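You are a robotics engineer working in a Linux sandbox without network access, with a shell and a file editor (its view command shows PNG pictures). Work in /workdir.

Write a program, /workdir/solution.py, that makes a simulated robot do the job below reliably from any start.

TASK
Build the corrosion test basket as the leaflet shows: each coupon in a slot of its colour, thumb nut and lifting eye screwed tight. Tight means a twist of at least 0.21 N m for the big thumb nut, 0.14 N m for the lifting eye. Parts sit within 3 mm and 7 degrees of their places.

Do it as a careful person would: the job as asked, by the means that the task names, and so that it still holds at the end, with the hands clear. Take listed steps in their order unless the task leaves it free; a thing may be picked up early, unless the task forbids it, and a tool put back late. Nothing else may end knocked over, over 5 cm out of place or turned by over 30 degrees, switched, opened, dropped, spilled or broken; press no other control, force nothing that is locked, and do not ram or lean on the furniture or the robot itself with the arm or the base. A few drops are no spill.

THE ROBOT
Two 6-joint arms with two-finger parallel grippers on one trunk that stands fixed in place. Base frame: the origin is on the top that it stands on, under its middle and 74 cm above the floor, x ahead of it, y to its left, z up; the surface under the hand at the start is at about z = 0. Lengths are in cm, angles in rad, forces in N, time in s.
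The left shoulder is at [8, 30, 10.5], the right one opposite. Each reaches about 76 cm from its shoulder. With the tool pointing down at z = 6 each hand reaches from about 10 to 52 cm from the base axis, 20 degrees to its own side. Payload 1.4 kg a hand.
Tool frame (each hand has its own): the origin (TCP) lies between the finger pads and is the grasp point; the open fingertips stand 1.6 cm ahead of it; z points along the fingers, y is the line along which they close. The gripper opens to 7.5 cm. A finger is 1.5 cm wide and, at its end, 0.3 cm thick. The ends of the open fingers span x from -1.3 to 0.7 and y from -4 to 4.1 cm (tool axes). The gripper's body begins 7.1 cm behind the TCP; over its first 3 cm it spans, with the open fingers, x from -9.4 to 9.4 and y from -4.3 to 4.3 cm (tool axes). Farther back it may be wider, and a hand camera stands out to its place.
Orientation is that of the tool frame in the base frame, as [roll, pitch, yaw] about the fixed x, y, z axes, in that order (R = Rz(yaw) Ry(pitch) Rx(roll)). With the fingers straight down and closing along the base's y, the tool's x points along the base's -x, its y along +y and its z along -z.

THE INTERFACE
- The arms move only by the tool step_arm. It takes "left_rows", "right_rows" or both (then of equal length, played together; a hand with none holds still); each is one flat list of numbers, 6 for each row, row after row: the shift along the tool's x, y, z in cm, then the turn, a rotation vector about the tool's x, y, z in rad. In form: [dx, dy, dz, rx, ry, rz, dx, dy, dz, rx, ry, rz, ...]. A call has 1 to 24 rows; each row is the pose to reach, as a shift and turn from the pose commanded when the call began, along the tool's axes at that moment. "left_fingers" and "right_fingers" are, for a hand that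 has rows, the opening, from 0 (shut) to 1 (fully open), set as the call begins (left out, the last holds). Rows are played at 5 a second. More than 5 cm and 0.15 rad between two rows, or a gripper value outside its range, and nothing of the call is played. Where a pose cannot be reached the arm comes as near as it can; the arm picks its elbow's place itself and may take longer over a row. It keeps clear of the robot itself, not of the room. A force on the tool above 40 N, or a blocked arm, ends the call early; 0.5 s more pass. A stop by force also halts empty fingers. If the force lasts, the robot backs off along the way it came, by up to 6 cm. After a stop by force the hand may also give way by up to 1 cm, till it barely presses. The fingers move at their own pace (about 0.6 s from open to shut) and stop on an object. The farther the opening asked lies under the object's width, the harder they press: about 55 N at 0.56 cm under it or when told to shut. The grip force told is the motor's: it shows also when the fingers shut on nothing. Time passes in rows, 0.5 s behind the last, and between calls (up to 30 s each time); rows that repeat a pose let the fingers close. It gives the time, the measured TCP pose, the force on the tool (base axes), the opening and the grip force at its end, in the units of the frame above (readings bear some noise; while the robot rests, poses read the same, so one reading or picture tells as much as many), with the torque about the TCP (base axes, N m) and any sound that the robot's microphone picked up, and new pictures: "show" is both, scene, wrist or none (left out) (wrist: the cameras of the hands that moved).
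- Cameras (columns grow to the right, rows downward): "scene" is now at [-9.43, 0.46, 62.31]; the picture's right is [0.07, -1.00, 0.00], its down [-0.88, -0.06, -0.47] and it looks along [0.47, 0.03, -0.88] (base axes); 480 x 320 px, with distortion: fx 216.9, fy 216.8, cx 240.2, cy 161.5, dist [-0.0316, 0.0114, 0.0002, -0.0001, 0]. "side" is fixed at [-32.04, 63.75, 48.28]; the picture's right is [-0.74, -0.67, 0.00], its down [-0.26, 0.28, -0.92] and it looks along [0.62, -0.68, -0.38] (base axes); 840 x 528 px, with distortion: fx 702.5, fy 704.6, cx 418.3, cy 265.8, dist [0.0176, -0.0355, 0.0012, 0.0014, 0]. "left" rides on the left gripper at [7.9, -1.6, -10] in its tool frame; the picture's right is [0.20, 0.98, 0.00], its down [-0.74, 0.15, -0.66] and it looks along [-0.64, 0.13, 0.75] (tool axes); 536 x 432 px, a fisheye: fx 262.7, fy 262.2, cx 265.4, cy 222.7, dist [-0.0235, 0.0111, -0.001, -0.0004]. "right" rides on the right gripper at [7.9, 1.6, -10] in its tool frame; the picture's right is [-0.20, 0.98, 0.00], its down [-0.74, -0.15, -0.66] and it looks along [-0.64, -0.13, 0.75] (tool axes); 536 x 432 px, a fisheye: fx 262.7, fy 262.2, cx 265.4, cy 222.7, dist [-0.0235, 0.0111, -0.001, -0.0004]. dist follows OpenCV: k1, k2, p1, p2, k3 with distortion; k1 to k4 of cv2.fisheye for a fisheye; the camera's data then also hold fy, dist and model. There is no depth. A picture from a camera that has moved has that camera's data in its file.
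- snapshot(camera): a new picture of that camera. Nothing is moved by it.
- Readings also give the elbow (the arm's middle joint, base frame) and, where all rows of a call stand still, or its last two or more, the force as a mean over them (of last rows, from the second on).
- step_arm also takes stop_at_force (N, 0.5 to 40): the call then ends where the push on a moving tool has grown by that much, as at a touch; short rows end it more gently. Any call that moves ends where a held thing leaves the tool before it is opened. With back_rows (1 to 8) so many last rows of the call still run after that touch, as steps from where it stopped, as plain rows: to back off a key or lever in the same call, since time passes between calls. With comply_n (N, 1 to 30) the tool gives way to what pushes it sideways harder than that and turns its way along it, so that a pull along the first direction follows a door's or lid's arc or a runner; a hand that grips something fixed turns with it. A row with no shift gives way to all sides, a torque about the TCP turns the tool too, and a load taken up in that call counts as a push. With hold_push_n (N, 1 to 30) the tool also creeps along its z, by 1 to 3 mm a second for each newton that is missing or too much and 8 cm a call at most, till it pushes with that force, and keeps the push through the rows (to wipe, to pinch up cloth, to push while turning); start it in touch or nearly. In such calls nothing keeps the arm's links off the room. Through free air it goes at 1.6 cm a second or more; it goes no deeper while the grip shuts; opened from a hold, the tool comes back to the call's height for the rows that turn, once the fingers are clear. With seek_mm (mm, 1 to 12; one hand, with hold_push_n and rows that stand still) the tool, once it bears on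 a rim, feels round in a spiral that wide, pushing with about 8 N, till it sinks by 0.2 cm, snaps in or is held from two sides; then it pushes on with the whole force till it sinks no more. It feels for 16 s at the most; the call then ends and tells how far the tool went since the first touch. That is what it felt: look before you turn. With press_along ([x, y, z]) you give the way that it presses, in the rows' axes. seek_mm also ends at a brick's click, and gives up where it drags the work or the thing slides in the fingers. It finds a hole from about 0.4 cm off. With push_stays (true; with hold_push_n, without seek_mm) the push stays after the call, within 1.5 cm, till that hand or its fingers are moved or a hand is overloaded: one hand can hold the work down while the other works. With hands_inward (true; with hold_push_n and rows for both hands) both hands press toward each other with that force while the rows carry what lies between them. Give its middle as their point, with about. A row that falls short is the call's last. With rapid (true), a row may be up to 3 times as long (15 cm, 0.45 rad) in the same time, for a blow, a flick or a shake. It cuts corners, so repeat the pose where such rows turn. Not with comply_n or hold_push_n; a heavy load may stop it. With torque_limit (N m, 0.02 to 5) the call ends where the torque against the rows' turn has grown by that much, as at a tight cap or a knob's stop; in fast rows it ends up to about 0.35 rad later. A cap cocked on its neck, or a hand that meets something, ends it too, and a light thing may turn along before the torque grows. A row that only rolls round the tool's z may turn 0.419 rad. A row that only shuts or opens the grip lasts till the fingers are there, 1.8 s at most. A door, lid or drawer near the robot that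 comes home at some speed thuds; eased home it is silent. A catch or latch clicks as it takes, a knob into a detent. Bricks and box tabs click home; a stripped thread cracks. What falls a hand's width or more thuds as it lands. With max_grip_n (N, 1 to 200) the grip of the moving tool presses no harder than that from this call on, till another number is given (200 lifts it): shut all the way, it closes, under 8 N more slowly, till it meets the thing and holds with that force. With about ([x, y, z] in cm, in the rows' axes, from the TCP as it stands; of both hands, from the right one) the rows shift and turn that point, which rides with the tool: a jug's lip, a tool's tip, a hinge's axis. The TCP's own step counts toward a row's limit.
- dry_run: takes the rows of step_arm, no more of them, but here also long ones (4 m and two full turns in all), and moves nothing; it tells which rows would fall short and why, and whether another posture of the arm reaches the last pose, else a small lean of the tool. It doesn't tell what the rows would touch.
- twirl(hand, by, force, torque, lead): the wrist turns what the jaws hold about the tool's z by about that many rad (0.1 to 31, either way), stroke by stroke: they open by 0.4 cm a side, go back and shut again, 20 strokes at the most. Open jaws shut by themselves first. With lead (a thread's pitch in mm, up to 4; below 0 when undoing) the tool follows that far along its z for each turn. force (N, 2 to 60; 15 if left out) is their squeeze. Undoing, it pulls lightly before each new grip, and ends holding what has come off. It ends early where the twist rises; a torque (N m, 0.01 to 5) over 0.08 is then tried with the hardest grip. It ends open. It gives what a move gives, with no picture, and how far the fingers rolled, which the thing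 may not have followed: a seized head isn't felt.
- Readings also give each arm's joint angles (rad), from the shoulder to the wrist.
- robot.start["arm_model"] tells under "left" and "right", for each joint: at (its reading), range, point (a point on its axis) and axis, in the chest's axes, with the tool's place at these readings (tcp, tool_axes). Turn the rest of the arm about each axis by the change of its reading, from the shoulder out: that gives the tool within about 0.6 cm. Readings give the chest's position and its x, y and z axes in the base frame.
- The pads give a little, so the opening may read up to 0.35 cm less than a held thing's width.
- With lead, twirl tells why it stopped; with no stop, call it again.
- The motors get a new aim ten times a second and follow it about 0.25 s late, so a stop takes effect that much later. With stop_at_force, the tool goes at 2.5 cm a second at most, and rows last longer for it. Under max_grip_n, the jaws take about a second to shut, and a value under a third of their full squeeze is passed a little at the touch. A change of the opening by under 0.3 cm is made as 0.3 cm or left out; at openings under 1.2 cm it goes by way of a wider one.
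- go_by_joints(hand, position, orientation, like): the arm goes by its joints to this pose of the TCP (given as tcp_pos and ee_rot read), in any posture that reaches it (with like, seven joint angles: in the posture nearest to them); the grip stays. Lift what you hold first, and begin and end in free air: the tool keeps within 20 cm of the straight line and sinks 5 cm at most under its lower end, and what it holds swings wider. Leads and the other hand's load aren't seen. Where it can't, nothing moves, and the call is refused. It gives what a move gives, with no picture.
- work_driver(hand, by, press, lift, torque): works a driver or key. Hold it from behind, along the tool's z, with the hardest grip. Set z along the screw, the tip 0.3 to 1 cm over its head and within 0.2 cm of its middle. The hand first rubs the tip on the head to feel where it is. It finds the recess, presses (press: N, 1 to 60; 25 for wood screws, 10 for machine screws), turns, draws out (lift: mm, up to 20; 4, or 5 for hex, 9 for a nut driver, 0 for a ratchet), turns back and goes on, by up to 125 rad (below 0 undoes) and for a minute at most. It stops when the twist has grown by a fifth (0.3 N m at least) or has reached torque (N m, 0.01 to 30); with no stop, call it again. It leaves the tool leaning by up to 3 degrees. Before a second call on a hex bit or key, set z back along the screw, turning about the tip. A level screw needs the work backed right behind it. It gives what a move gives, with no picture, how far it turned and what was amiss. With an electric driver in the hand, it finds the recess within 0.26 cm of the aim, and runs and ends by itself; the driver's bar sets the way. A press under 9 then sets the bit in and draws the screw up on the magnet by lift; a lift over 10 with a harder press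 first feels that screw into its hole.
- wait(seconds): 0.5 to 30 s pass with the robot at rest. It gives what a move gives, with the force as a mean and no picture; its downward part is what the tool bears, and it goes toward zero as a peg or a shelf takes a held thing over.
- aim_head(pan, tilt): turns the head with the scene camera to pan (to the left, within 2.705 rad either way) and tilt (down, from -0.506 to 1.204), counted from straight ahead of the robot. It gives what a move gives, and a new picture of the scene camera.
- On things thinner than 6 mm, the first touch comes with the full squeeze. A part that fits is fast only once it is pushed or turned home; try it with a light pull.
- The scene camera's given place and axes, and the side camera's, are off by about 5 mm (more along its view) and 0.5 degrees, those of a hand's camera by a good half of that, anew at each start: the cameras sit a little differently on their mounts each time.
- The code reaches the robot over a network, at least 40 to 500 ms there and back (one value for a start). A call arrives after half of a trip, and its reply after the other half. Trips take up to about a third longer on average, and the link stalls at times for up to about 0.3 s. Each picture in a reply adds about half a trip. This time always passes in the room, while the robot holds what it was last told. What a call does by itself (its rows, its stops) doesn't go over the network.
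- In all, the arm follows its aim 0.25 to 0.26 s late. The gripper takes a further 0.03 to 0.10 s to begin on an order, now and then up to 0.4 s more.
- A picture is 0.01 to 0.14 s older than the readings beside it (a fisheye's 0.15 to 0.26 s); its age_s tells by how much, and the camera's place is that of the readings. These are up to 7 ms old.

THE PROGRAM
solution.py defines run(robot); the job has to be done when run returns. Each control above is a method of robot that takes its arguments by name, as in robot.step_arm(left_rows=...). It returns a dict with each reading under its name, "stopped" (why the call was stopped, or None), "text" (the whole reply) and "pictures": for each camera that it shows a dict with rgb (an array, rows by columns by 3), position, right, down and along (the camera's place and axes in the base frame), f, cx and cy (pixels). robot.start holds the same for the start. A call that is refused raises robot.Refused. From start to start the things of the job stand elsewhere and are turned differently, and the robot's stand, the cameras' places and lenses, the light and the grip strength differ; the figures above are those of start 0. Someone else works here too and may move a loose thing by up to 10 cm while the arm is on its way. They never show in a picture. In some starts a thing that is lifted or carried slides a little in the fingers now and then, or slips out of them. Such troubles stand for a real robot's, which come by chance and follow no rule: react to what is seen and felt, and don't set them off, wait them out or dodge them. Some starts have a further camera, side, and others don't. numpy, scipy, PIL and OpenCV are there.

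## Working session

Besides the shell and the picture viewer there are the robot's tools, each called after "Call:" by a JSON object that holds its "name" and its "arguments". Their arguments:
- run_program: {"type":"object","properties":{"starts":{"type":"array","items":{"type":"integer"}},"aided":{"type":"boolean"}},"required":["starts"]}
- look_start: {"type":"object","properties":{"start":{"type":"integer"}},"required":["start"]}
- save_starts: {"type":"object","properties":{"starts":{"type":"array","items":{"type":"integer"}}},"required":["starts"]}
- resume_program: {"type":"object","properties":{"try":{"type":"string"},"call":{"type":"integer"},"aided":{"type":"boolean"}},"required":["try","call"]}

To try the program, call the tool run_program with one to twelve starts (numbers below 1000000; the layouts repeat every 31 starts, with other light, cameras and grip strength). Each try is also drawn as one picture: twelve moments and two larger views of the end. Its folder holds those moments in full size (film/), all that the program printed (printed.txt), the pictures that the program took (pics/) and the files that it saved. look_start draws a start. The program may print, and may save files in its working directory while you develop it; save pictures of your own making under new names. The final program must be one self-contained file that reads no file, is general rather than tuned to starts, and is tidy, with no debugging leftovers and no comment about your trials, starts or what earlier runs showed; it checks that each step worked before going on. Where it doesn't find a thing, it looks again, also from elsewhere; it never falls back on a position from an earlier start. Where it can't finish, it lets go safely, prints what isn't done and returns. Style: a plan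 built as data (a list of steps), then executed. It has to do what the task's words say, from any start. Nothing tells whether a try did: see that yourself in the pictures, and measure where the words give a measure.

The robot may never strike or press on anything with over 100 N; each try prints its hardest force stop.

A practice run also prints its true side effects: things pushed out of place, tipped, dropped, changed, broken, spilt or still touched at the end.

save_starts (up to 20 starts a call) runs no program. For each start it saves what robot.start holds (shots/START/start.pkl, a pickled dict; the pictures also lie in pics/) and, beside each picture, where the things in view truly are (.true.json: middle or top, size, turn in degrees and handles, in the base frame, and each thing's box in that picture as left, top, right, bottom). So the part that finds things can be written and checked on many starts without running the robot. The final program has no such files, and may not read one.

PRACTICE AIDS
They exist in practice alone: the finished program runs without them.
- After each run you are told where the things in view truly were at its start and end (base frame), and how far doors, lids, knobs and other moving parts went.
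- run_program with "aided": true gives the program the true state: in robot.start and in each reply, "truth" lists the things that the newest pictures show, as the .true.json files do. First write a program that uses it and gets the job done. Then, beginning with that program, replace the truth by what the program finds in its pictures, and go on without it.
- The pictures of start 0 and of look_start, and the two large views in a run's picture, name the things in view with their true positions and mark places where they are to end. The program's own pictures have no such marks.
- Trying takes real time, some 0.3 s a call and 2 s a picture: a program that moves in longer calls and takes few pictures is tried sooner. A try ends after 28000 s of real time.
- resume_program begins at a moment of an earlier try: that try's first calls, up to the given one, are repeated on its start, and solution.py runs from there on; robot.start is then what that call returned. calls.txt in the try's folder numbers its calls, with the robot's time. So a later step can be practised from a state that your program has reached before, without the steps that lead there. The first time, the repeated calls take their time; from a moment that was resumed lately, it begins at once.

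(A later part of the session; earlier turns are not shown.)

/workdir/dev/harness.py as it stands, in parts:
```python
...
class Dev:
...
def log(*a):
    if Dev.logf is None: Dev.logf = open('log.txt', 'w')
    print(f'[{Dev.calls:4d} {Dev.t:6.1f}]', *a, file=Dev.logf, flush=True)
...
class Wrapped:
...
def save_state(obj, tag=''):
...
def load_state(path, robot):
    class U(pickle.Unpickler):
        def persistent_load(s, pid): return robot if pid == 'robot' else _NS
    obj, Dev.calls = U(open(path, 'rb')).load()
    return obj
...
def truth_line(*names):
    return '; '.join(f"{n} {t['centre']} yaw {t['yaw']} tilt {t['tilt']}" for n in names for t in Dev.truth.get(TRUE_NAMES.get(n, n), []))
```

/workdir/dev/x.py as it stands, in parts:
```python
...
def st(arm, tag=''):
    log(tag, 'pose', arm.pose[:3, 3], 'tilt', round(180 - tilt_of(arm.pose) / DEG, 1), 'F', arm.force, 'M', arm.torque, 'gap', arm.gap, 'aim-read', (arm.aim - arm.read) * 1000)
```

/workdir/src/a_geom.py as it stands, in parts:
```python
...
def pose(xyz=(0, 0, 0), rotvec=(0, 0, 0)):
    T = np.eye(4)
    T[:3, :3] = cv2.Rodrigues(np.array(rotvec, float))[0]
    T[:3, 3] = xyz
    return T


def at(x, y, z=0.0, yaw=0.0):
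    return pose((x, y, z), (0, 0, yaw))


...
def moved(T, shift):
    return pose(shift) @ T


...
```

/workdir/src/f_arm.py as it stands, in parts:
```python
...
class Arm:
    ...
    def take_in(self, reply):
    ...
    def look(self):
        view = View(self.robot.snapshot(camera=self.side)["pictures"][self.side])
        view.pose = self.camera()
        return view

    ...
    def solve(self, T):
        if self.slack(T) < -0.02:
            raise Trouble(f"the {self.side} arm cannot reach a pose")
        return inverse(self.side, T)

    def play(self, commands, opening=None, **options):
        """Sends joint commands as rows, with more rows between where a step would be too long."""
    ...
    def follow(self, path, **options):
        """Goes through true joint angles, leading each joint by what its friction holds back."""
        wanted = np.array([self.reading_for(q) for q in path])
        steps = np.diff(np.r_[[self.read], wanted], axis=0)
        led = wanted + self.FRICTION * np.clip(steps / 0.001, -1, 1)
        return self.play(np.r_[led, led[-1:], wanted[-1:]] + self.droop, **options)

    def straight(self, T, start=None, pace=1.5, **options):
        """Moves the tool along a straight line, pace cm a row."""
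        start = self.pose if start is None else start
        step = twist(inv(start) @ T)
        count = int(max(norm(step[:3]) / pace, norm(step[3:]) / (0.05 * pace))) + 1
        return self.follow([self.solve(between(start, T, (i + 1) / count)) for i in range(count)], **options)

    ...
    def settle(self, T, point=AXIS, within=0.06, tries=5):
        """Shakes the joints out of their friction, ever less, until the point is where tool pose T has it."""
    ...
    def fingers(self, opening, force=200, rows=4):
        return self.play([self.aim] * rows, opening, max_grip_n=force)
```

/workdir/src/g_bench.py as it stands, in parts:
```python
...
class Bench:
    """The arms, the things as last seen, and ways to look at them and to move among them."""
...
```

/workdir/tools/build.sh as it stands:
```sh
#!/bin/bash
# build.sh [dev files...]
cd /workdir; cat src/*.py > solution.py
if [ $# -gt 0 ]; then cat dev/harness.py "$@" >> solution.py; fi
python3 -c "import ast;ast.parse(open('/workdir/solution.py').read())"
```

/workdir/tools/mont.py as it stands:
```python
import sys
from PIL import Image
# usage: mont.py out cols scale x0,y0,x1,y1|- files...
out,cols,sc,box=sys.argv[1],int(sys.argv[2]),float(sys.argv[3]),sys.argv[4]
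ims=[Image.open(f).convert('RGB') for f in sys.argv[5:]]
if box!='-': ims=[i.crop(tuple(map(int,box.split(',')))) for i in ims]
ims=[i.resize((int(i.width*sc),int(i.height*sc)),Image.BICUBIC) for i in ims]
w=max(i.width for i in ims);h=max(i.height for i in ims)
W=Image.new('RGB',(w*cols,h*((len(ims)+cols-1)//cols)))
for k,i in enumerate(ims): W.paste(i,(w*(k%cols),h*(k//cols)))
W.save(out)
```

View /workdir/scratch/a.png

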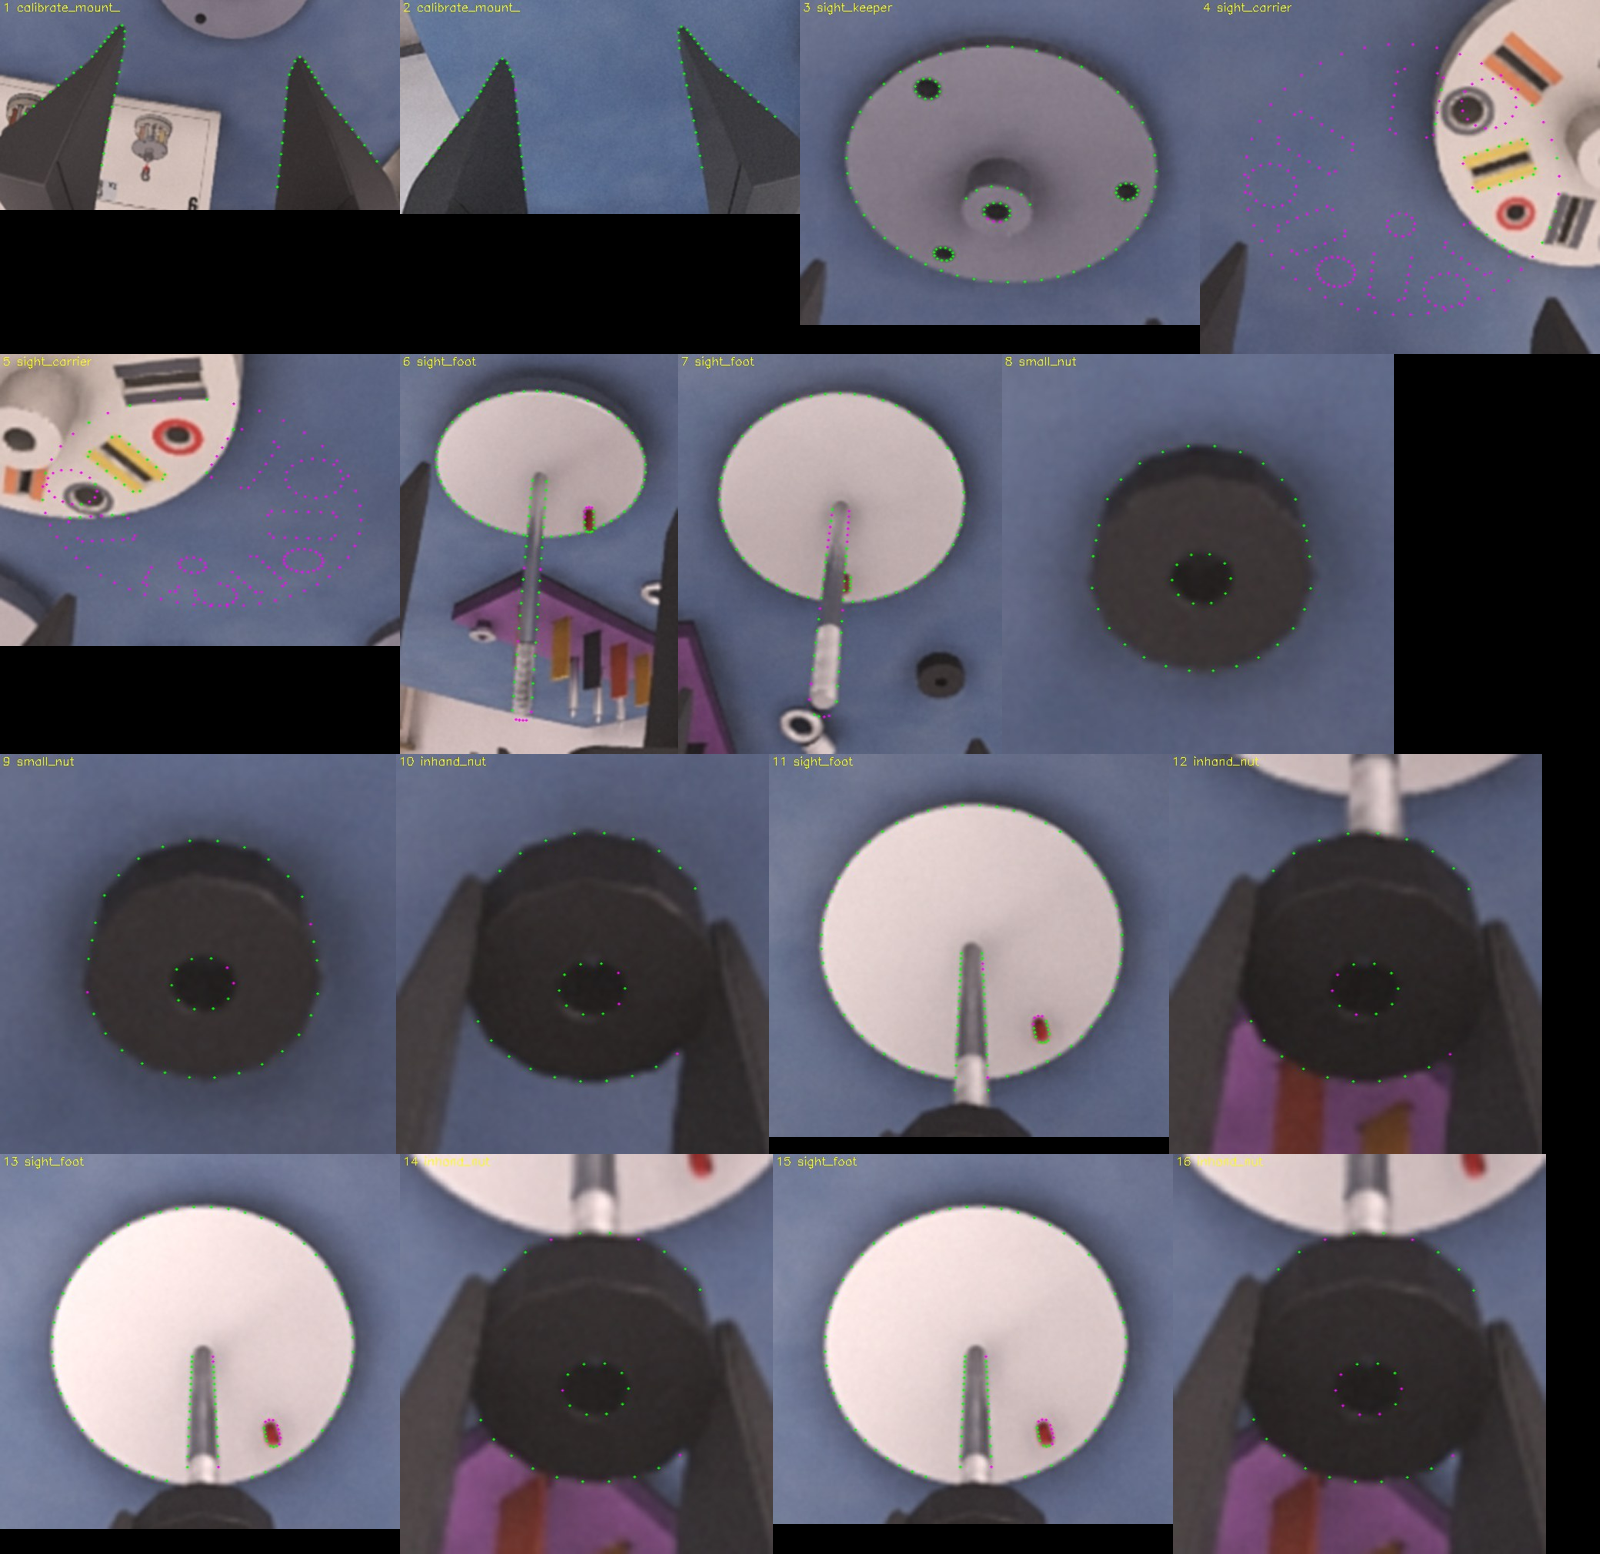

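```bash
cd /workdir && tail -5 runs/011_start25/calls.txt | cut -c1-200; cat > dev/e6.py <<'EOF'
def tws(robot, L, **k):
    r = robot.twirl(hand=L.side, **k); L.take_in(r); L.aim, L.aim_known = L.read, False; st(L, 'twirled %s' % k)
    log([l for l in r['text'].split('\n') if 'joint angles' in l][0])
def run(robot):
    robot = Wrapped(robot); b = load_state('/workdir/runs/011_start25/states/35.pkl', robot); L = b.arms['left']
    try:
        T = L.pose
        for dz in (1.0, 1.5, 1.8, 2.1, 2.4):
            L.straight(moved(T, [0, 0, -dz]), pace=0.2); st(L, 'down %s' % dz)
        v = L.look(); log(truth_line('nut', 'foot'))
        save_state(b, 'down')
        tws(robot, L, by=6.3, force=15, lead=1.5)
        v = L.look(); log(truth_line('nut', 'foot'))
        tws(robot, L, by=12.6, force=15, lead=1.5)
        v = L.look(); log(truth_line('nut', 'foot'))
    except Exception: log(traceback.format_exc())
EOF
tools/build.sh dev/x.py dev/e6.py
```

```text
33 66.4 s snapshot
34 68.5 s step_arm
35 68.5 s snapshot
36 92.8 s twirl
37 92.9 s snapshot
```

Call:
{"name": "resume_program", "arguments": {"try": "011_start25", "call": 35, "aided": true}}

```text
start 25: the program ran to its end; ended at 199 s after 10 calls; force stops 0; side effects: none; picture: runs/012_start25/film.png
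truly, at the start (base frame, cm): basket foot middle [17.1, 11.0, 7.4], turned 84.0 degrees; slotted carrier middle [21.7, 29.2, 1.8], turned 111.0 degrees; keeper disc middle [38.8, 30.3, 1.2], turned 10.0 degrees; copper coupon middle [26.0, -2.1, 3.9], turned -96.0 degrees; brass coupon middle [42.7, -3.7, 3.9], turned -96.0 degrees; steel coupon middle [34.4, -2.9, 3.9], turned -96.0 degrees; copper coupon middle [38.5, -3.3, 3.9], turned -96.0 degrees; brass coupon middle [30.2, -2.5, 3.9], turned -96.0 degrees; steel coupon middle [46.9, -4.2, 3.9], turned -96.0 degrees; guard rod middle [37.9, -9.5, 4.5], turned -96.0 degrees; guard rod middle [42.1, -9.9, 4.5], turned -96.0 degrees; guard rod middle [46.3, -10.3, 4.5], turned -96.0 degrees; spacer sleeve middle [18.3, -14.5, 2.0], turned 155.0 degrees; thick washer middle [25.4, -8.2, 3.1], turned -96.0 degrees; big thumb nut middle [30.1, 15.7, 0.7], turned -17.0 degrees; lifting eye middle [34.8, 5.9, 0.8], turned -62.0 degrees
truly, at the end (base frame, cm): basket foot middle [17.1, 11.0, 7.4], turned 84.0 degrees; slotted carrier middle [13.6, 29.9, 1.8], turned 111.0 degrees; keeper disc middle [38.8, 30.3, 1.2], turned 10.0 degrees; copper coupon middle [26.0, -2.1, 3.9], turned -96.0 degrees; brass coupon middle [42.7, -3.7, 3.9], turned -96.0 degrees; steel coupon middle [34.4, -2.9, 3.9], turned -96.0 degrees; copper coupon middle [38.5, -3.3, 3.9], turned -96.0 degrees; brass coupon middle [30.2, -2.5, 3.9], turned -96.0 degrees; steel coupon middle [46.9, -4.2, 3.9], turned -96.0 degrees; guard rod middle [37.9, -9.5, 4.5], turned -96.0 degrees; guard rod middle [42.1, -9.9, 4.5], turned -96.0 degrees; guard rod middle [46.3, -10.3, 4.5], turned -96.0 degrees; spacer sleeve middle [18.3, -14.5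, 2.0], turned 155.0 degrees; thick washer middle [25.4, -8.2, 3.1], turned -96.0 degrees; big thumb nut middle [17.1, 11.0, 13.1], turned -41.0 degrees; lifting eye middle [34.8, 5.9, 0.8], turned -62.0 degrees
```

```bash
cd /workdir; cat runs/012_start25/log.txt | cut -c1-300; cat runs/012_start25/printed.txt; cat runs/012_start25/calls.txt | tail -12
```

```text
[  36   70.8] down 1.0 pose [17.29 10.9  15.06] tilt 0.1 F [ 1.1 -0.1  0.2] M [ 0.02 -0.04  0.02] gap 3.04 aim-read [-0.31 -1.92 -2.33  3.66 -3.72 -0.31]
[  37   72.4] down 1.5 pose [17.37 10.86 14.61] tilt 0.1 F [ 0.4 -1.7  0. ] M [0.02 0.06 0.03] gap 3.04 aim-read [-2.29 -5.13  2.78  1.76 -3.72 -0.33]
[  38   73.8] down 1.8 pose [17.31 10.84 14.33] tilt 0.1 F [-0.4  1.2  0. ] M [0.   0.   0.02] gap 3.04 aim-read [ 0.37 -5.44  3.68  0.16 -3.66 -0.99]
[  39   75.2] down 2.1 pose [17.35 10.8  14.2 ] tilt 0.1 F [ 1.1 -1.4  1.3] M [ 0.05  0.08 -0.01] gap 3.04 aim-read [ 0.71 -6.04 11.37 -4.97 -4.77 -0.33]
[  40   76.8] down 2.4 pose [17.36 10.8  14.18] tilt 0.9 F [-0.6 -0.8  3.4] M [ 0.21 -0.18 -0.05] gap 3.04 aim-read [ 0.    5.94 13.04 -4.58 -4.43 -0.63]
[  41   76.8] nut [17.1, 11.0, 13.5] yaw -45.0 tilt 0; foot [17.1, 11.0, 7.4] yaw 84.0 tilt 0
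[  41   76.8] STATE 41 down
[  42  128.4]   ! twirl None | fingers rolled: 6.301 / strokes: 4
[  42  128.4] twirled {'by': 6.3, 'force': 15, 'lead': 1.5} pose [17.41 10.86 13.82] tilt 1.1 F [-0.4  0.7 -0.5] M [-0.02  0.    0.02] gap 7.49 aim-read [0. 0. 0. 0. 0. 0.]
[  42  128.4] left_joint angles: [1.025, -0.021, 0.0, 1.784, 1.398, 1.58, 0.005]
[  43  128.4] nut [17.1, 11.0, 13.3] yaw -43.0 tilt 0; foot [17.1, 11.0, 7.4] yaw 84.0 tilt 0
[  44  199.2]   ! twirl None | fingers rolled: 12.601 / strokes: 6
[  44  199.2] twirled {'by': 12.6, 'force': 15, 'lead': 1.5} pose [17.49 10.98 14.19] tilt 1.3 F [-0.2  0.7 -0.4] M [-0.04  0.01  0.04] gap 7.18 aim-read [0. 0. 0. 0. 0. 0.]
[  44  199.2] left_joint angles: [1.014, -0.035, 0.0, 1.78, 1.401, 1.578, 0.023]
[  45  199.2] nut [17.1, 11.0, 13.1] yaw -41.0 tilt 0; foot [17.1, 11.0, 7.4] yaw 84.0 tilt 0
34 68.5 s step_arm
35 68.5 s snapshot
36 70.8 s step_arm
37 72.4 s step_arm
38 73.8 s step_arm
39 75.2 s step_arm
40 76.8 s step_arm
41 76.9 s snapshot
42 128.4 s twirl
43 128.5 s snapshot
44 199.2 s twirl
45 199.3 s snapshot
```

```bash
cd /workdir && cat > dev/e7.py <<'EOF'
def about(p, a, dz=0): return at(p[0], p[1], dz, a) @ at(-p[0], -p[1])
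def sweep(L, G, p, a0, a1, dz, step=0.13, **k):
    n = int(abs(a1 - a0) / step) + 1
    path = [L.solve(about(p, a0 + (a1 - a0) * (i + 1) / n, dz * (i + 1) / n) @ G) for i in range(n)]
    return L.follow(path, **k)
def run(robot):
    robot = Wrapped(robot); b = load_state('/workdir/runs/011_start25/states/35.pkl', robot); L = b.arms['left']
    try:
        T = L.pose
        L.straight(moved(T, [0, 0, -2.0]), pace=0.3); st(L, 'down')
        G = L.pose; p = b.things['nut'].pose[:3, 3]; a = 1.5
        L.fingers(4.2, 25, 3)
        sweep(L, G, p, 0, a, 0); st(L, 'back')
        for k in range(10):
            L.fingers(0, 20, 4); 
            r = sweep(L, G, p, a, -a, -0.06, torque_limit=0.3); st(L, 'fwd'); G = moved(G, [0, 0, -0.06])
            if k % 3 == 0 or r: v = L.look(); log(truth_line('nut', 'foot'))
            if r: break
            L.fingers(4.2, 25, 2)
            sweep(L, G, p, -a, a, 0)
        L.fingers(4.5, 25, 3)
        nut = b.things['nut']; nut.local, nut.bearer = at(0, 0, 12), b.things['foot']
        L.straight(about(p, 0) @ G); L.straight(moved(G, [0, 0, -3.2]));
        st(L, 'at rod'); L.settle(L.pose); save_state(b, 'at rod')
        r = robot.wait(seconds=2); log([l for l in r['text'].split('\n') if 'left_mean' in l])
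        L.fingers(0, 60, 6); st(L, 'rod gripped'); G = L.pose
        L.straight(moved(G, [0, 0, 2.5]), pace=0.5); st(L, 'lifted'); v = L.look(); log(truth_line('nut', 'foot'))
        r = robot.wait(seconds=2); log([l for l in r['text'].split('\n') if 'left_mean' in l])
        L.settle(moved(G, [0, 0, 2.5])); st(L, 'lifted settled')
        r = robot.wait(seconds=2); log([l for l in r['text'].split('\n') if 'left_mean' in l])
        L.straight(about(p, 0.8) @ moved(G, [3, -3, 2.5]), pace=0.8); st(L, 'moved'); v = L.look(); log(truth_line('nut', 'foot'))
    except Exception: log(traceback.format_exc())
EOF
tools/build.sh dev/x.py dev/e7.py
```

```text
(no output)
```

Call:
{"name": "resume_program", "arguments": {"try": "011_start25", "call": 35, "aided": true}}

```text
start 25: the program ran to its end; ended at 282 s after 83 calls; force stops 0; side effects: basket nut is still touched; picture: runs/013_start25/film.png
truly, at the start (base frame, cm): basket foot middle [17.1, 11.0, 7.4], turned 84.0 degrees; slotted carrier middle [21.7, 29.2, 1.8], turned 111.0 degrees; keeper disc middle [38.8, 30.3, 1.2], turned 10.0 degrees; copper coupon middle [26.0, -2.1, 3.9], turned -96.0 degrees; brass coupon middle [42.7, -3.7, 3.9], turned -96.0 degrees; steel coupon middle [34.4, -2.9, 3.9], turned -96.0 degrees; copper coupon middle [38.5, -3.3, 3.9], turned -96.0 degrees; brass coupon middle [30.2, -2.5, 3.9], turned -96.0 degrees; steel coupon middle [46.9, -4.2, 3.9], turned -96.0 degrees; guard rod middle [37.9, -9.5, 4.5], turned -96.0 degrees; guard rod middle [42.1, -9.9, 4.5], turned -96.0 degrees; guard rod middle [46.3, -10.3, 4.5], turned -96.0 degrees; spacer sleeve middle [18.3, -14.5, 2.0], turned 155.0 degrees; thick washer middle [25.4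, -8.2, 3.1], turned -96.0 degrees; big thumb nut middle [30.1, 15.7, 0.7], turned -17.0 degrees; lifting eye middle [34.8, 5.9, 0.8], turned -62.0 degrees
truly, at the end (base frame, cm): basket foot middle [21.4, 11.0, 9.8], turned 129.0 degrees; slotted carrier middle [13.6, 29.9, 1.8], turned 111.0 degrees; keeper disc middle [38.8, 30.3, 1.2], turned 10.0 degrees; copper coupon middle [26.0, -2.1, 3.9], turned -96.0 degrees; brass coupon middle [42.7, -3.7, 3.9], turned -96.0 degrees; steel coupon middle [34.4, -2.9, 3.9], turned -96.0 degrees; copper coupon middle [38.5, -3.3, 3.9], turned -96.0 degrees; brass coupon middle [30.2, -2.5, 3.9], turned -96.0 degrees; steel coupon middle [46.9, -4.2, 3.9], turned -96.0 degrees; guard rod middle [37.9, -9.5, 4.5], turned -96.0 degrees; guard rod middle [42.1, -9.9, 4.5], turned -96.0 degrees; guard rod middle [46.3, -10.3, 4.5], turned -96.0 degrees; spacer sleeve middle [18.3, -14.5, 2.0], turned 155.0 degrees; thick washer middle [25.4, -8.2, 3.1], turned -96.0 degrees; big thumb nut middle [21.4, 10.9, 15.3], turned 93.0 degrees; lifting eye middle [34.8, 5.9, 0.8], turned -62.0 degrees
```

```bash
cd /workdir; cat runs/013_start25/log.txt | cut -c1-300; cat runs/013_start25/printed.txt
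```

```text
[  36   71.0] down pose [17.35 10.83 14.19] tilt 0.2 F [0.3 0.6 0.1] M [0.07 0.05 0.  ] gap 3.04 aim-read [-0.44 -3.02  4.45  1.   -3.88  0.82]
[  38   76.0] back pose [17.35 10.47 14.22] tilt 0.2 F [-0.4  0.1  0.1] M [ 0.   -0.03  0.  ] gap 4.24 aim-read [-1.29 -2.42  1.3   2.17 -0.29  5.12]
[  41   84.9] fwd pose [17.55 10.88 14.18] tilt 0.3 F [-0.7 -0.3  0. ] M [ 0.05 -0.03  0.04] gap 3.07 aim-read [ 0.43  1.29 -0.21 -0.92 -2.48 -7.33]
[  42   84.9] nut [17.1, 11.0, 13.4] yaw 143.0 tilt 0; foot [17.1, 11.0, 7.4] yaw 84.0 tilt 0
[  48  101.4] fwd pose [17.51 10.82 14.09] tilt 0.4 F [-1.6  1.4  0.1] M [-0.15 -0.15  0.02] gap 3.12 aim-read [  0.97  -1.94   1.66  -0.93   0.09 -10.87]
[  54  118.2] fwd pose [17.67 10.9  14.03] tilt 0.5 F [-2.2  0.8 -0.7] M [-0.17 -0.25  0.01] gap 3.12 aim-read [-6.49  1.98 -1.38  2.37 -0.22 -7.32]
[  60  135.0] fwd pose [17.56 10.9  14.01] tilt 0.2 F [-0.5  0.9 -1.2] M [-0.03 -0.06  0.03] gap 3.07 aim-read [  1.34   1.9   -0.69   0.12  -4.9  -13.23]
[  61  135.0] nut [17.1, 11.0, 13.2] yaw -9.0 tilt 0; foot [17.1, 11.0, 7.4] yaw 84.0 tilt 0
[  67  151.7] fwd pose [17.62 10.88 13.97] tilt 0.5 F [ 1.4 -0.4  2. ] M [0.07 0.14 0.02] gap 3.12 aim-read [-3.43  5.55 -1.95  2.31 -1.15 -3.33]
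[  73  168.6] fwd pose [17.61 10.89 13.84] tilt 0.3 F [-0.4  1.1 -1.1] M [ 0.03 -0.04  0.  ] gap 3.12 aim-read [ -2.44  -0.3   -0.48   0.87  -2.43 -10.46]
[  79  185.4] fwd pose [17.59 10.87 13.9 ] tilt 0.2 F [ 0.2 -0.7  1.3] M [ 0.06  0.17 -0.01] gap 3.07 aim-read [  0.79   1.23   2.65  -1.58  -5.21 -12.65]
[  80  185.4] nut [17.1, 11.0, 13.0] yaw -160.0 tilt 0; foot [17.1, 11.0, 7.4] yaw 84.0 tilt 0
[  86  202.2] fwd pose [17.61 10.89 13.72] tilt 0.3 F [0.2 0.2 0.6] M [-0.2  -0.08  0.01] gap 3.09 aim-read [-2.02  0.84 -1.43  0.81 -2.52 -4.87]
[  92  218.8] fwd pose [17.64 10.87 13.69] tilt 0.2 F [-0.5  0.7  0.8] M [-0.18 -0.14  0.  ] gap 3.12 aim-read [ 0.68 -3.81  2.45 -2.21 -7.59 -8.73]
[  98  235.3] fwd pose [17.62 10.9  13.64] tilt 0.3 F [ 0.  -0.6  0.5] M [0.04 0.1  0.  ] gap 3.07 aim-read [-3.   -0.04  0.89 -0.74 -2.44 -9.9 ]
[  99  235.3] nut [17.1, 11.0, 12.9] yaw 48.0 tilt 0; foot [17.1, 11.0, 7.4] yaw 84.0 tilt 0
[ 105  251.1] at rod pose [17.32 10.82 10.42] tilt 0.2 F [-0.9  0.8  0. ] M [-0.02  0.02  0.04] gap 4.47 aim-read [-0.11 -0.35  0.15 -0.59 -4.64 -5.51]
[ 105  251.1] STATE 105 at rod
[ 106  253.6] ['left_mean force: [-0.26, 0.53, -0.13]']
[ 107  255.6] rod gripped pose [17.29 10.78 10.43] tilt 0.2 F [-1.2  0.  -0.1] M [ 0.02 -0.06  0.02] gap 2.76 aim-read [ 1.36 -1.01  0.81 -0.53 -3.65 -4.98]
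[ 108  257.6] lifted pose [17.57 10.33 11.36] tilt 0.2 F [ -0.1   0.7 -14.1] M [0.04 0.02 0.  ] gap 2.76 aim-read [ -1.   -22.88 -41.16  63.48  -3.76   2.39]
[ 109  257.6] nut [17.4, 10.5, 13.7] yaw 48.0 tilt 0; foot [17.4, 10.5, 8.3] yaw 84.0 tilt 0
[ 110  260.4] ['left_mean force: [-0.44, 0.84, -13.38]']
[ 115  274.3] lifted settled pose [17.4  10.71 12.85] tilt 0.4 F [ -0.5   0.4 -12.8] M [-0.01 -0.05  0.01] gap 2.76 aim-read [ -1.42 -39.17 -36.99  64.97  -4.87   2.1 ]
[ 116  276.9] ['left_mean force: [0.23, -0.36, -12.9]']
[ 117  282.3] moved pose [21.6  10.82 12.91] tilt 0.6 F [ -0.7  -0.3 -13.5] M [-0.05  0.02 -0.03] gap 2.76 aim-read [  0.43 -39.48 -35.47  56.41 -15.13   2.68]
[ 118  282.3] nut [21.4, 10.9, 15.3] yaw 93.0 tilt 1; foot [21.4, 11.0, 9.8] yaw 129.0 tilt 1
```

```bash
cd /workdir && cat > dev/e8.py <<'EOF'
def run(robot):
    robot = Wrapped(robot); b = Bench(robot); out = {'start': robot.start['pictures']}
    for side, s in (('left', 1), ('right', -1)):
        arm = b.arms[side]
        up = np.array([0, 0.0, 1.35, 1.3, 0, 0])
        arm.play(np.r_[np.linspace(arm.read, up, 6)[1:], np.linspace(up, up + [1.3 * s, 0, 0, 0, 0, 0], 13)[1:]])
    r = robot.aim_head(pan=0.0, tilt=1.0); out['parked'] = r['pictures']; out['truth'] = Dev.truth
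    pickle.dump(out, open('survey.pkl', 'wb'))
EOF
tools/build.sh dev/x.py dev/e8.py
```

```text
(no output)
```

Call:
{"name": "run_program", "arguments": {"starts": [41,57,47,60,40,55], "aided": true}}

```text
start 41: the program ran to its end; ended at 10 s after 3 calls; force stops 0; side effects: none; picture: runs/014_start41/film.png
truly, at the start (base frame, cm): basket foot middle [28.6, 21.0, 7.4], turned -97.0 degrees; slotted carrier middle [24.8, 38.2, 1.8], turned 125.0 degrees; keeper disc middle [43.7, 25.1, 1.2], turned -6.0 degrees; copper coupon middle [21.0, 3.7, 3.9], turned -108.0 degrees; brass coupon middle [37.0, -1.6, 3.9], turned -108.0 degrees; steel coupon middle [29.0, 1.0, 3.9], turned -108.0 degrees; copper coupon middle [33.0, -0.3, 3.9], turned -108.0 degrees; brass coupon middle [25.0, 2.3, 3.9], turned -108.0 degrees; steel coupon middle [40.9, -3.0, 3.9], turned -108.0 degrees; guard rod middle [31.0, -6.2, 4.5], turned -108.0 degrees; guard rod middle [35.0, -7.5, 4.5], turned -108.0 degrees; guard rod middle [39.0, -8.9, 4.5], turned -108.0 degrees; spacer sleeve middle [15.1, 15.3, 2.0], turned -111.0 degrees; thick washer middle [19.1, -2.2, 3.1], turned -108.0 degrees; big thumb nut middle [15.0, 11.7, 0.7], turned -177.0 degrees; lifting eye middle [50.9, -13.3, 0.8], turned 15.0 degrees
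truly, at the end (base frame, cm): basket foot middle [28.6, 21.0, 7.4], turned -97.0 degrees; slotted carrier middle [24.8, 38.2, 1.8], turned 125.0 degrees; keeper disc middle [43.7, 25.1, 1.2], turned -6.0 degrees; copper coupon middle [21.0, 3.7, 3.9], turned -108.0 degrees; brass coupon middle [37.0, -1.6, 3.9], turned -108.0 degrees; steel coupon middle [29.0, 1.0, 3.9], turned -108.0 degrees; copper coupon middle [33.0, -0.3, 3.9], turned -108.0 degrees; brass coupon middle [25.0, 2.3, 3.9], turned -108.0 degrees; steel coupon middle [40.9, -3.0, 3.9], turned -108.0 degrees; guard rod middle [31.0, -6.2, 4.5], turned -108.0 degrees; guard rod middle [35.0, -7.5, 4.5], turned -108.0 degrees; guard rod middle [39.0, -8.9, 4.5], turned -108.0 degrees; spacer sleeve middle [15.1, 15.3, 2.0], turned -111.0 degrees; thick washer middle [19.1, -2.2, 3.1], turned -108.0 degrees; big thumb nut middle [15.0, 11.7, 0.7], turned -177.0 degrees; lifting eye middle [50.9, -13.3, 0.8], turned 15.0 degrees

start 57: the program ran to its end; ended at 10 s after 3 calls; force stops 0; side effects: none; picture: runs/014_start57/film.png
truly, at the start (base frame, cm): basket foot middle [22.5, 20.1, 7.4], turned -96.0 degrees; slotted carrier middle [27.7, 41.0, 1.8], turned 17.0 degrees; keeper disc middle [39.0, 25.3, 1.2], turned -110.0 degrees; copper coupon middle [24.3, 2.5, 3.9], turned -90.0 degrees; brass coupon middle [41.1, 2.5, 3.9], turned -90.0 degrees; steel coupon middle [32.7, 2.5, 3.9], turned -90.0 degrees; copper coupon middle [36.9, 2.5, 3.9], turned -90.0 degrees; brass coupon middle [28.5, 2.5, 3.9], turned -90.0 degrees; steel coupon middle [45.3, 2.5, 3.9], turned -90.0 degrees; guard rod middle [36.9, -3.7, 4.5], turned -90.0 degrees; guard rod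 middle [41.1, -3.7, 4.5], turned -90.0 degrees; guard rod middle [45.3, -3.7, 4.5], turned -90.0 degrees; spacer sleeve middle [45.1, 9.2, 2.0], turned -73.0 degrees; thick washer middle [24.3, -3.7, 3.1], turned -90.0 degrees; big thumb nut middle [53.0, -6.1, 0.7], turned -137.0 degrees; lifting eye middle [22.8, -11.3, 0.8], turned 74.0 degrees
truly, at the end (base frame, cm): basket foot middle [22.5, 20.1, 7.4], turned -96.0 degrees; slotted carrier middle [27.7, 41.0, 1.8], turned 17.0 degrees; keeper disc middle [39.0, 25.3, 1.2], turned -110.0 degrees; copper coupon middle [24.3, 2.5, 3.9], turned -90.0 degrees; brass coupon middle [41.1, 2.5, 3.9], turned -90.0 degrees; steel coupon middle [32.7, 2.5, 3.9], turned -90.0 degrees; copper coupon middle [36.9, 2.5, 3.9], turned -90.0 degrees; brass coupon middle [28.5, 2.5, 3.9], turned -90.0 degrees; steel coupon middle [45.3, 2.5, 3.9], turned -90.0 degrees; guard rod middle [36.9, -3.7, 4.5], turned -90.0 degrees; guard rod middle [41.1, -3.7, 4.5], turned -90.0 degrees; guard rod middle [45.3, -3.7, 4.5], turned -90.0 degrees; spacer sleeve middle [45.1, 9.2, 2.0], turned -73.0 degrees; thick washer middle [24.3, -3.7, 3.1], turned -90.0 degrees; big thumb nut middle [53.0, -6.1, 0.7], turned -137.0 degrees; lifting eye middle [22.8, -11.3, 0.8], turned 74.0 degrees

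start 47: the program ran to its end; ended at 10 s after 3 calls; force stops 0; side effects: none; picture: runs/014_start47/film.png
truly, at the start (base frame, cm): basket foot middle [19.4, -10.4, 7.4], turned -172.0 degrees; slotted carrier middle [12.9, 10.4, 1.8], turned -171.0 degrees; keeper disc middle [36.1, 3.7, 1.2], turned -106.0 degrees; copper coupon middle [25.4, -29.7, 3.9], turned -84.0 degrees; brass coupon middle [42.1, -27.9, 3.9], turned -84.0 degrees; steel coupon middle [33.7, -28.8, 3.9], turned -84.0 degrees; copper coupon middle [37.9, -28.4, 3.9], turned -84.0 degrees; brass coupon middle [29.5, -29.3, 3.9], turned -84.0 degrees; steel coupon middle [46.2, -27.5, 3.9], turned -84.0 degrees; guard rod middle [38.6, -34.5, 4.5], turned -84.0 degrees; guard rod middle [42.7, -34.1, 4.5], turned -84.0 degrees; guard rod middle [46.9, -33.6, 4.5], turned -84.0 degrees; spacer sleeve middle [53.7, -33.0, 2.0], turned 73.0 degrees; thick washer middle [26.0, -35.9, 3.1], turned -84.0 degrees; big thumb nut middle [16.0, -30.1, 0.7], turned -97.0 degrees; lifting eye middle [37.0, -13.8, 0.8], turned -56.0 degrees
truly, at the end (base frame, cm): basket foot middle [19.4, -10.4, 7.4], turned -172.0 degrees; slotted carrier middle [12.9, 10.4, 1.8], turned -171.0 degrees; keeper disc middle [36.1, 3.7, 1.2], turned -106.0 degrees; copper coupon middle [25.4, -29.7, 3.9], turned -84.0 degrees; brass coupon middle [42.1, -27.9, 3.9], turned -84.0 degrees; steel coupon middle [33.7, -28.8, 3.9], turned -84.0 degrees; copper coupon middle [37.9, -28.4, 3.9], turned -84.0 degrees; brass coupon middle [29.5, -29.3, 3.9], turned -84.0 degrees; steel coupon middle [46.2, -27.5, 3.9], turned -84.0 degrees; guard rod middle [38.6, -34.5, 4.5], turned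 -84.0 degrees; guard rod middle [42.7, -34.1, 4.5], turned -84.0 degrees; guard rod middle [46.9, -33.6, 4.5], turned -84.0 degrees; spacer sleeve middle [53.7, -33.0, 2.0], turned 73.0 degrees; thick washer middle [26.0, -35.9, 3.1], turned -84.0 degrees; big thumb nut middle [16.0, -30.1, 0.7], turned -97.0 degrees; lifting eye middle [37.0, -13.8, 0.8], turned -56.0 degrees

start 60: the program ran to its end; ended at 10 s after 3 calls; force stops 0; side effects: none; picture: runs/014_start60/film.png
truly, at the start (base frame, cm): basket foot middle [36.6, 10.3, 7.4], turned -120.0 degrees; slotted carrier middle [14.9, 13.4, 1.8], turned -128.0 degrees; keeper disc middle [34.9, 28.2, 1.2], turned 132.0 degrees; copper coupon middle [23.1, -13.7, 3.9], turned -74.0 degrees; brass coupon middle [39.2, -9.0, 3.9], turned -74.0 degrees; steel coupon middle [31.1, -11.4, 3.9], turned -74.0 degrees; copper coupon middle [35.2, -10.2, 3.9], turned -74.0 degrees; brass coupon middle [27.1, -12.5, 3.9], turned -74.0 degrees; steel coupon middle [43.3, -7.9, 3.9], turned -74.0 degrees; guard rod middle [36.9, -16.2, 4.5], turned -74.0 degrees; guard rod middle [40.9, -15.0, 4.5], turned -74.0 degrees; guard rod middle [45.0, -13.9, 4.5], turned -74.0 degrees; spacer sleeve middle [49.2, 3.6, 2.0], turned 158.0 degrees; thick washer middle [24.8, -19.6, 3.1], turned -74.0 degrees; big thumb nut middle [54.1, -15.4, 0.7], turned -30.0 degrees; lifting eye middle [6.5, -6.7, 0.8], turned -168.0 degrees
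truly, at the end (base frame, cm): basket foot middle [36.6, 10.3, 7.4], turned -120.0 degrees; slotted carrier middle [14.9, 13.4, 1.8], turned -128.0 degrees; keeper disc middle [34.9, 28.2, 1.2], turned 132.0 degrees; copper coupon middle [23.1, -13.7, 3.9], turned -74.0 degrees; brass coupon middle [39.2, -9.0, 3.9], turned -74.0 degrees; steel coupon middle [31.1, -11.4, 3.9], turned -74.0 degrees; copper coupon middle [35.2, -10.2, 3.9], turned -74.0 degrees; brass coupon middle [27.1, -12.5, 3.9], turned -74.0 degrees; steel coupon middle [43.3, -7.9, 3.9], turned -74.0 degrees; guard rod middle [36.9, -16.2, 4.5], turned -74.0 degrees; guard rod middle [40.9, -15.0, 4.5], turned -74.0 degrees; guard rod middle [45.0, -13.9, 4.5], turned -74.0 degrees; spacer sleeve middle [49.2, 3.6, 2.0], turned 158.0 degrees; thick washer middle [24.8, -19.6, 3.1], turned -74.0 degrees; big thumb nut middle [54.1, -15.4, 0.7], turned -30.0 degrees; lifting eye middle [6.5, -6.7, 0.8], turned -168.0 degrees

start 40: the program ran to its end; ended at 9 s after 3 calls; force stops 0; side effects: none; picture: runs/014_start40/film.png
truly, at the start (base frame, cm): basket foot middle [33.9, 2.0, 7.4], turned 85.0 degrees; slotted carrier middle [14.5, 13.7, 1.8], turned -170.0 degrees; keeper disc middle [34.6, 20.6, 1.2], turned -94.0 degrees; copper coupon middle [18.8, -12.5, 3.9], turned -90.0 degrees; brass coupon middle [35.6, -12.6, 3.9], turned -90.0 degrees; steel coupon middle [27.2, -12.6, 3.9], turned -90.0 degrees; copper coupon middle [31.4, -12.6, 3.9], turned -90.0 degrees; brass coupon middle [23.0, -12.5, 3.9], turned -90.0 degrees; steel coupon middle [39.8, -12.7, 3.9], turned -90.0 degrees; guard rod middle [31.3, -18.8, 4.5], turned -90.0 degrees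; guard rod middle [35.5, -18.8, 4.5], turned -90.0 degrees; guard rod middle [39.7, -18.9, 4.5], turned -90.0 degrees; spacer sleeve middle [44.1, -25.9, 2.0], turned -62.0 degrees; thick washer middle [18.7, -18.7, 3.1], turned -90.0 degrees; big thumb nut middle [28.6, -29.1, 0.7], turned 87.0 degrees; lifting eye middle [1.4, -9.4, 0.8], turned -137.0 degrees
truly, at the end (base frame, cm): basket foot middle [33.9, 2.0, 7.4], turned 85.0 degrees; slotted carrier middle [14.5, 13.7, 1.8], turned -170.0 degrees; keeper disc middle [34.6, 20.6, 1.2], turned -94.0 degrees; copper coupon middle [18.8, -12.5, 3.9], turned -90.0 degrees; brass coupon middle [35.6, -12.6, 3.9], turned -90.0 degrees; steel coupon middle [27.2, -12.6, 3.9], turned -90.0 degrees; copper coupon middle [31.4, -12.6, 3.9], turned -90.0 degrees; brass coupon middle [23.0, -12.5, 3.9], turned -90.0 degrees; steel coupon middle [39.8, -12.7, 3.9], turned -90.0 degrees; guard rod middle [31.3, -18.8, 4.5], turned -90.0 degrees; guard rod middle [35.5, -18.8, 4.5], turned -90.0 degrees; guard rod middle [39.7, -18.9, 4.5], turned -90.0 degrees; spacer sleeve middle [44.1, -25.9, 2.0], turned -62.0 degrees; thick washer middle [18.7, -18.7, 3.1], turned -90.0 degrees; big thumb nut middle [28.6, -29.1, 0.7], turned 87.0 degrees; lifting eye middle [1.4, -9.4, 0.8], turned -137.0 degrees

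start 55: the program ran to its end; ended at 9 s after 3 calls; force stops 0; side effects: none; picture: runs/014_start55/film.png
truly, at the start (base frame, cm): basket foot middle [17.5, 10.8, 7.4], turned -80.0 degrees; slotted carrier middle [24.8, 30.1, 1.8], turned 121.0 degrees; keeper disc middle [40.4, 20.5, 1.2], turned -89.0 degrees; copper coupon middle [14.2, -11.6, 3.9], turned -64.0 degrees; brass coupon middle [29.2, -4.1, 3.9], turned -64.0 degrees; steel coupon middle [21.7, -7.9, 3.9], turned -64.0 degrees; copper coupon middle [25.4, -6.0, 3.9], turned -64.0 degrees; brass coupon middle [17.9, -9.7, 3.9], turned -64.0 degrees; steel coupon middle [33.0, -2.3, 3.9], turned -64.0 degrees; guard rod middle [28.2, -11.5, 4.5], turned -64.0 degrees; guard rod middle [32.0, -9.7, 4.5], turned -64.0 degrees; guard rod middle [35.7, -7.8, 4.5], turned -64.0 degrees; spacer sleeve middle [54.4, -14.0, 2.0], turned 140.0 degrees; thick washer middle [16.9, -17.2, 3.1], turned -64.0 degrees; big thumb nut middle [28.5, 5.6, 0.7], turned 169.0 degrees; lifting eye middle [44.8, 36.5, 0.8], turned 68.0 degrees
truly, at the end (base frame, cm): basket foot middle [17.5, 10.8, 7.4], turned -80.0 degrees; slotted carrier middle [24.8, 30.1, 1.8], turned 121.0 degrees; keeper disc middle [40.4, 20.5, 1.2], turned -89.0 degrees; copper coupon middle [14.2, -11.6, 3.9], turned -64.0 degrees; brass coupon middle [29.2, -4.1, 3.9], turned -64.0 degrees; steel coupon middle [21.7, -7.9, 3.9], turned -64.0 degrees; copper coupon middle [25.4, -6.0, 3.9], turned -64.0 degrees; brass coupon middle [17.9, -9.7, 3.9], turned -64.0 degrees; steel coupon middle [33.0, -2.3, 3.9], turned -64.0 degrees; guard rod middle [28.2, -11.5, 4.5], turned -64.0 degrees; guard rod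 middle [32.0, -9.7, 4.5], turned -64.0 degrees; guard rod middle [35.7, -7.8, 4.5], turned -64.0 degrees; spacer sleeve middle [54.4, -14.0, 2.0], turned 140.0 degrees; thick washer middle [16.9, -17.2, 3.1], turned -64.0 degrees; big thumb nut middle [28.5, 5.6, 0.7], turned 169.0 degrees; lifting eye middle [44.8, 36.5, 0.8], turned 68.0 degrees
```

```bash
cd /workdir; ls -la --time-style=full-iso runs/014_*/survey.pkl; ls runs/014_start41/pics; python3 tools/mont.py scratch/a.png 3 1.1 - runs/014_*/pics/003_scene.png
```

```text
-rw-r--r-- 1 agent agent 3646556 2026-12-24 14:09:51.291537808 +0000 runs/014_start40/survey.pkl
-rw-r--r-- 1 agent agent 3646556 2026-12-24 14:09:51.705333140 +0000 runs/014_start41/survey.pkl
-rw-r--r-- 1 agent agent 3646556 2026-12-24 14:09:01.623535713 +0000 runs/014_start47/survey.pkl
-rw-r--r-- 1 agent agent 3646556 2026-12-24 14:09:08.428790986 +0000 runs/014_start55/survey.pkl
-rw-r--r-- 1 agent agent 3646556 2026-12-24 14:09:02.003535729 +0000 runs/014_start57/survey.pkl
-rw-r--r-- 1 agent agent 3646556 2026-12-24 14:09:09.403536041 +0000 runs/014_start60/survey.pkl
000_left.json
000_left.png
000_right.json
000_right.png
000_scene.json
000_scene.png
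000_side.json
000_side.png
004_scene.json
004_scene.pngTraceback (most recent call last):
  File "/workdir/tools/mont.py", line 5, in <module>
    ims=[Image.open(f).convert('RGB') for f in sys.argv[5:]]
         ~~~~~~~~~~^^^
    fp = builtins.open(filename, "rb")
FileNotFoundError: [Errno 2] No such file or directory: 'runs/014_*/pics/003_scene.png'
```

```bash
cd /workdir && python3 tools/mont.py scratch/a.png 3 1.1 - runs/014_*/pics/004_scene.png
```

```text
(no output)
```

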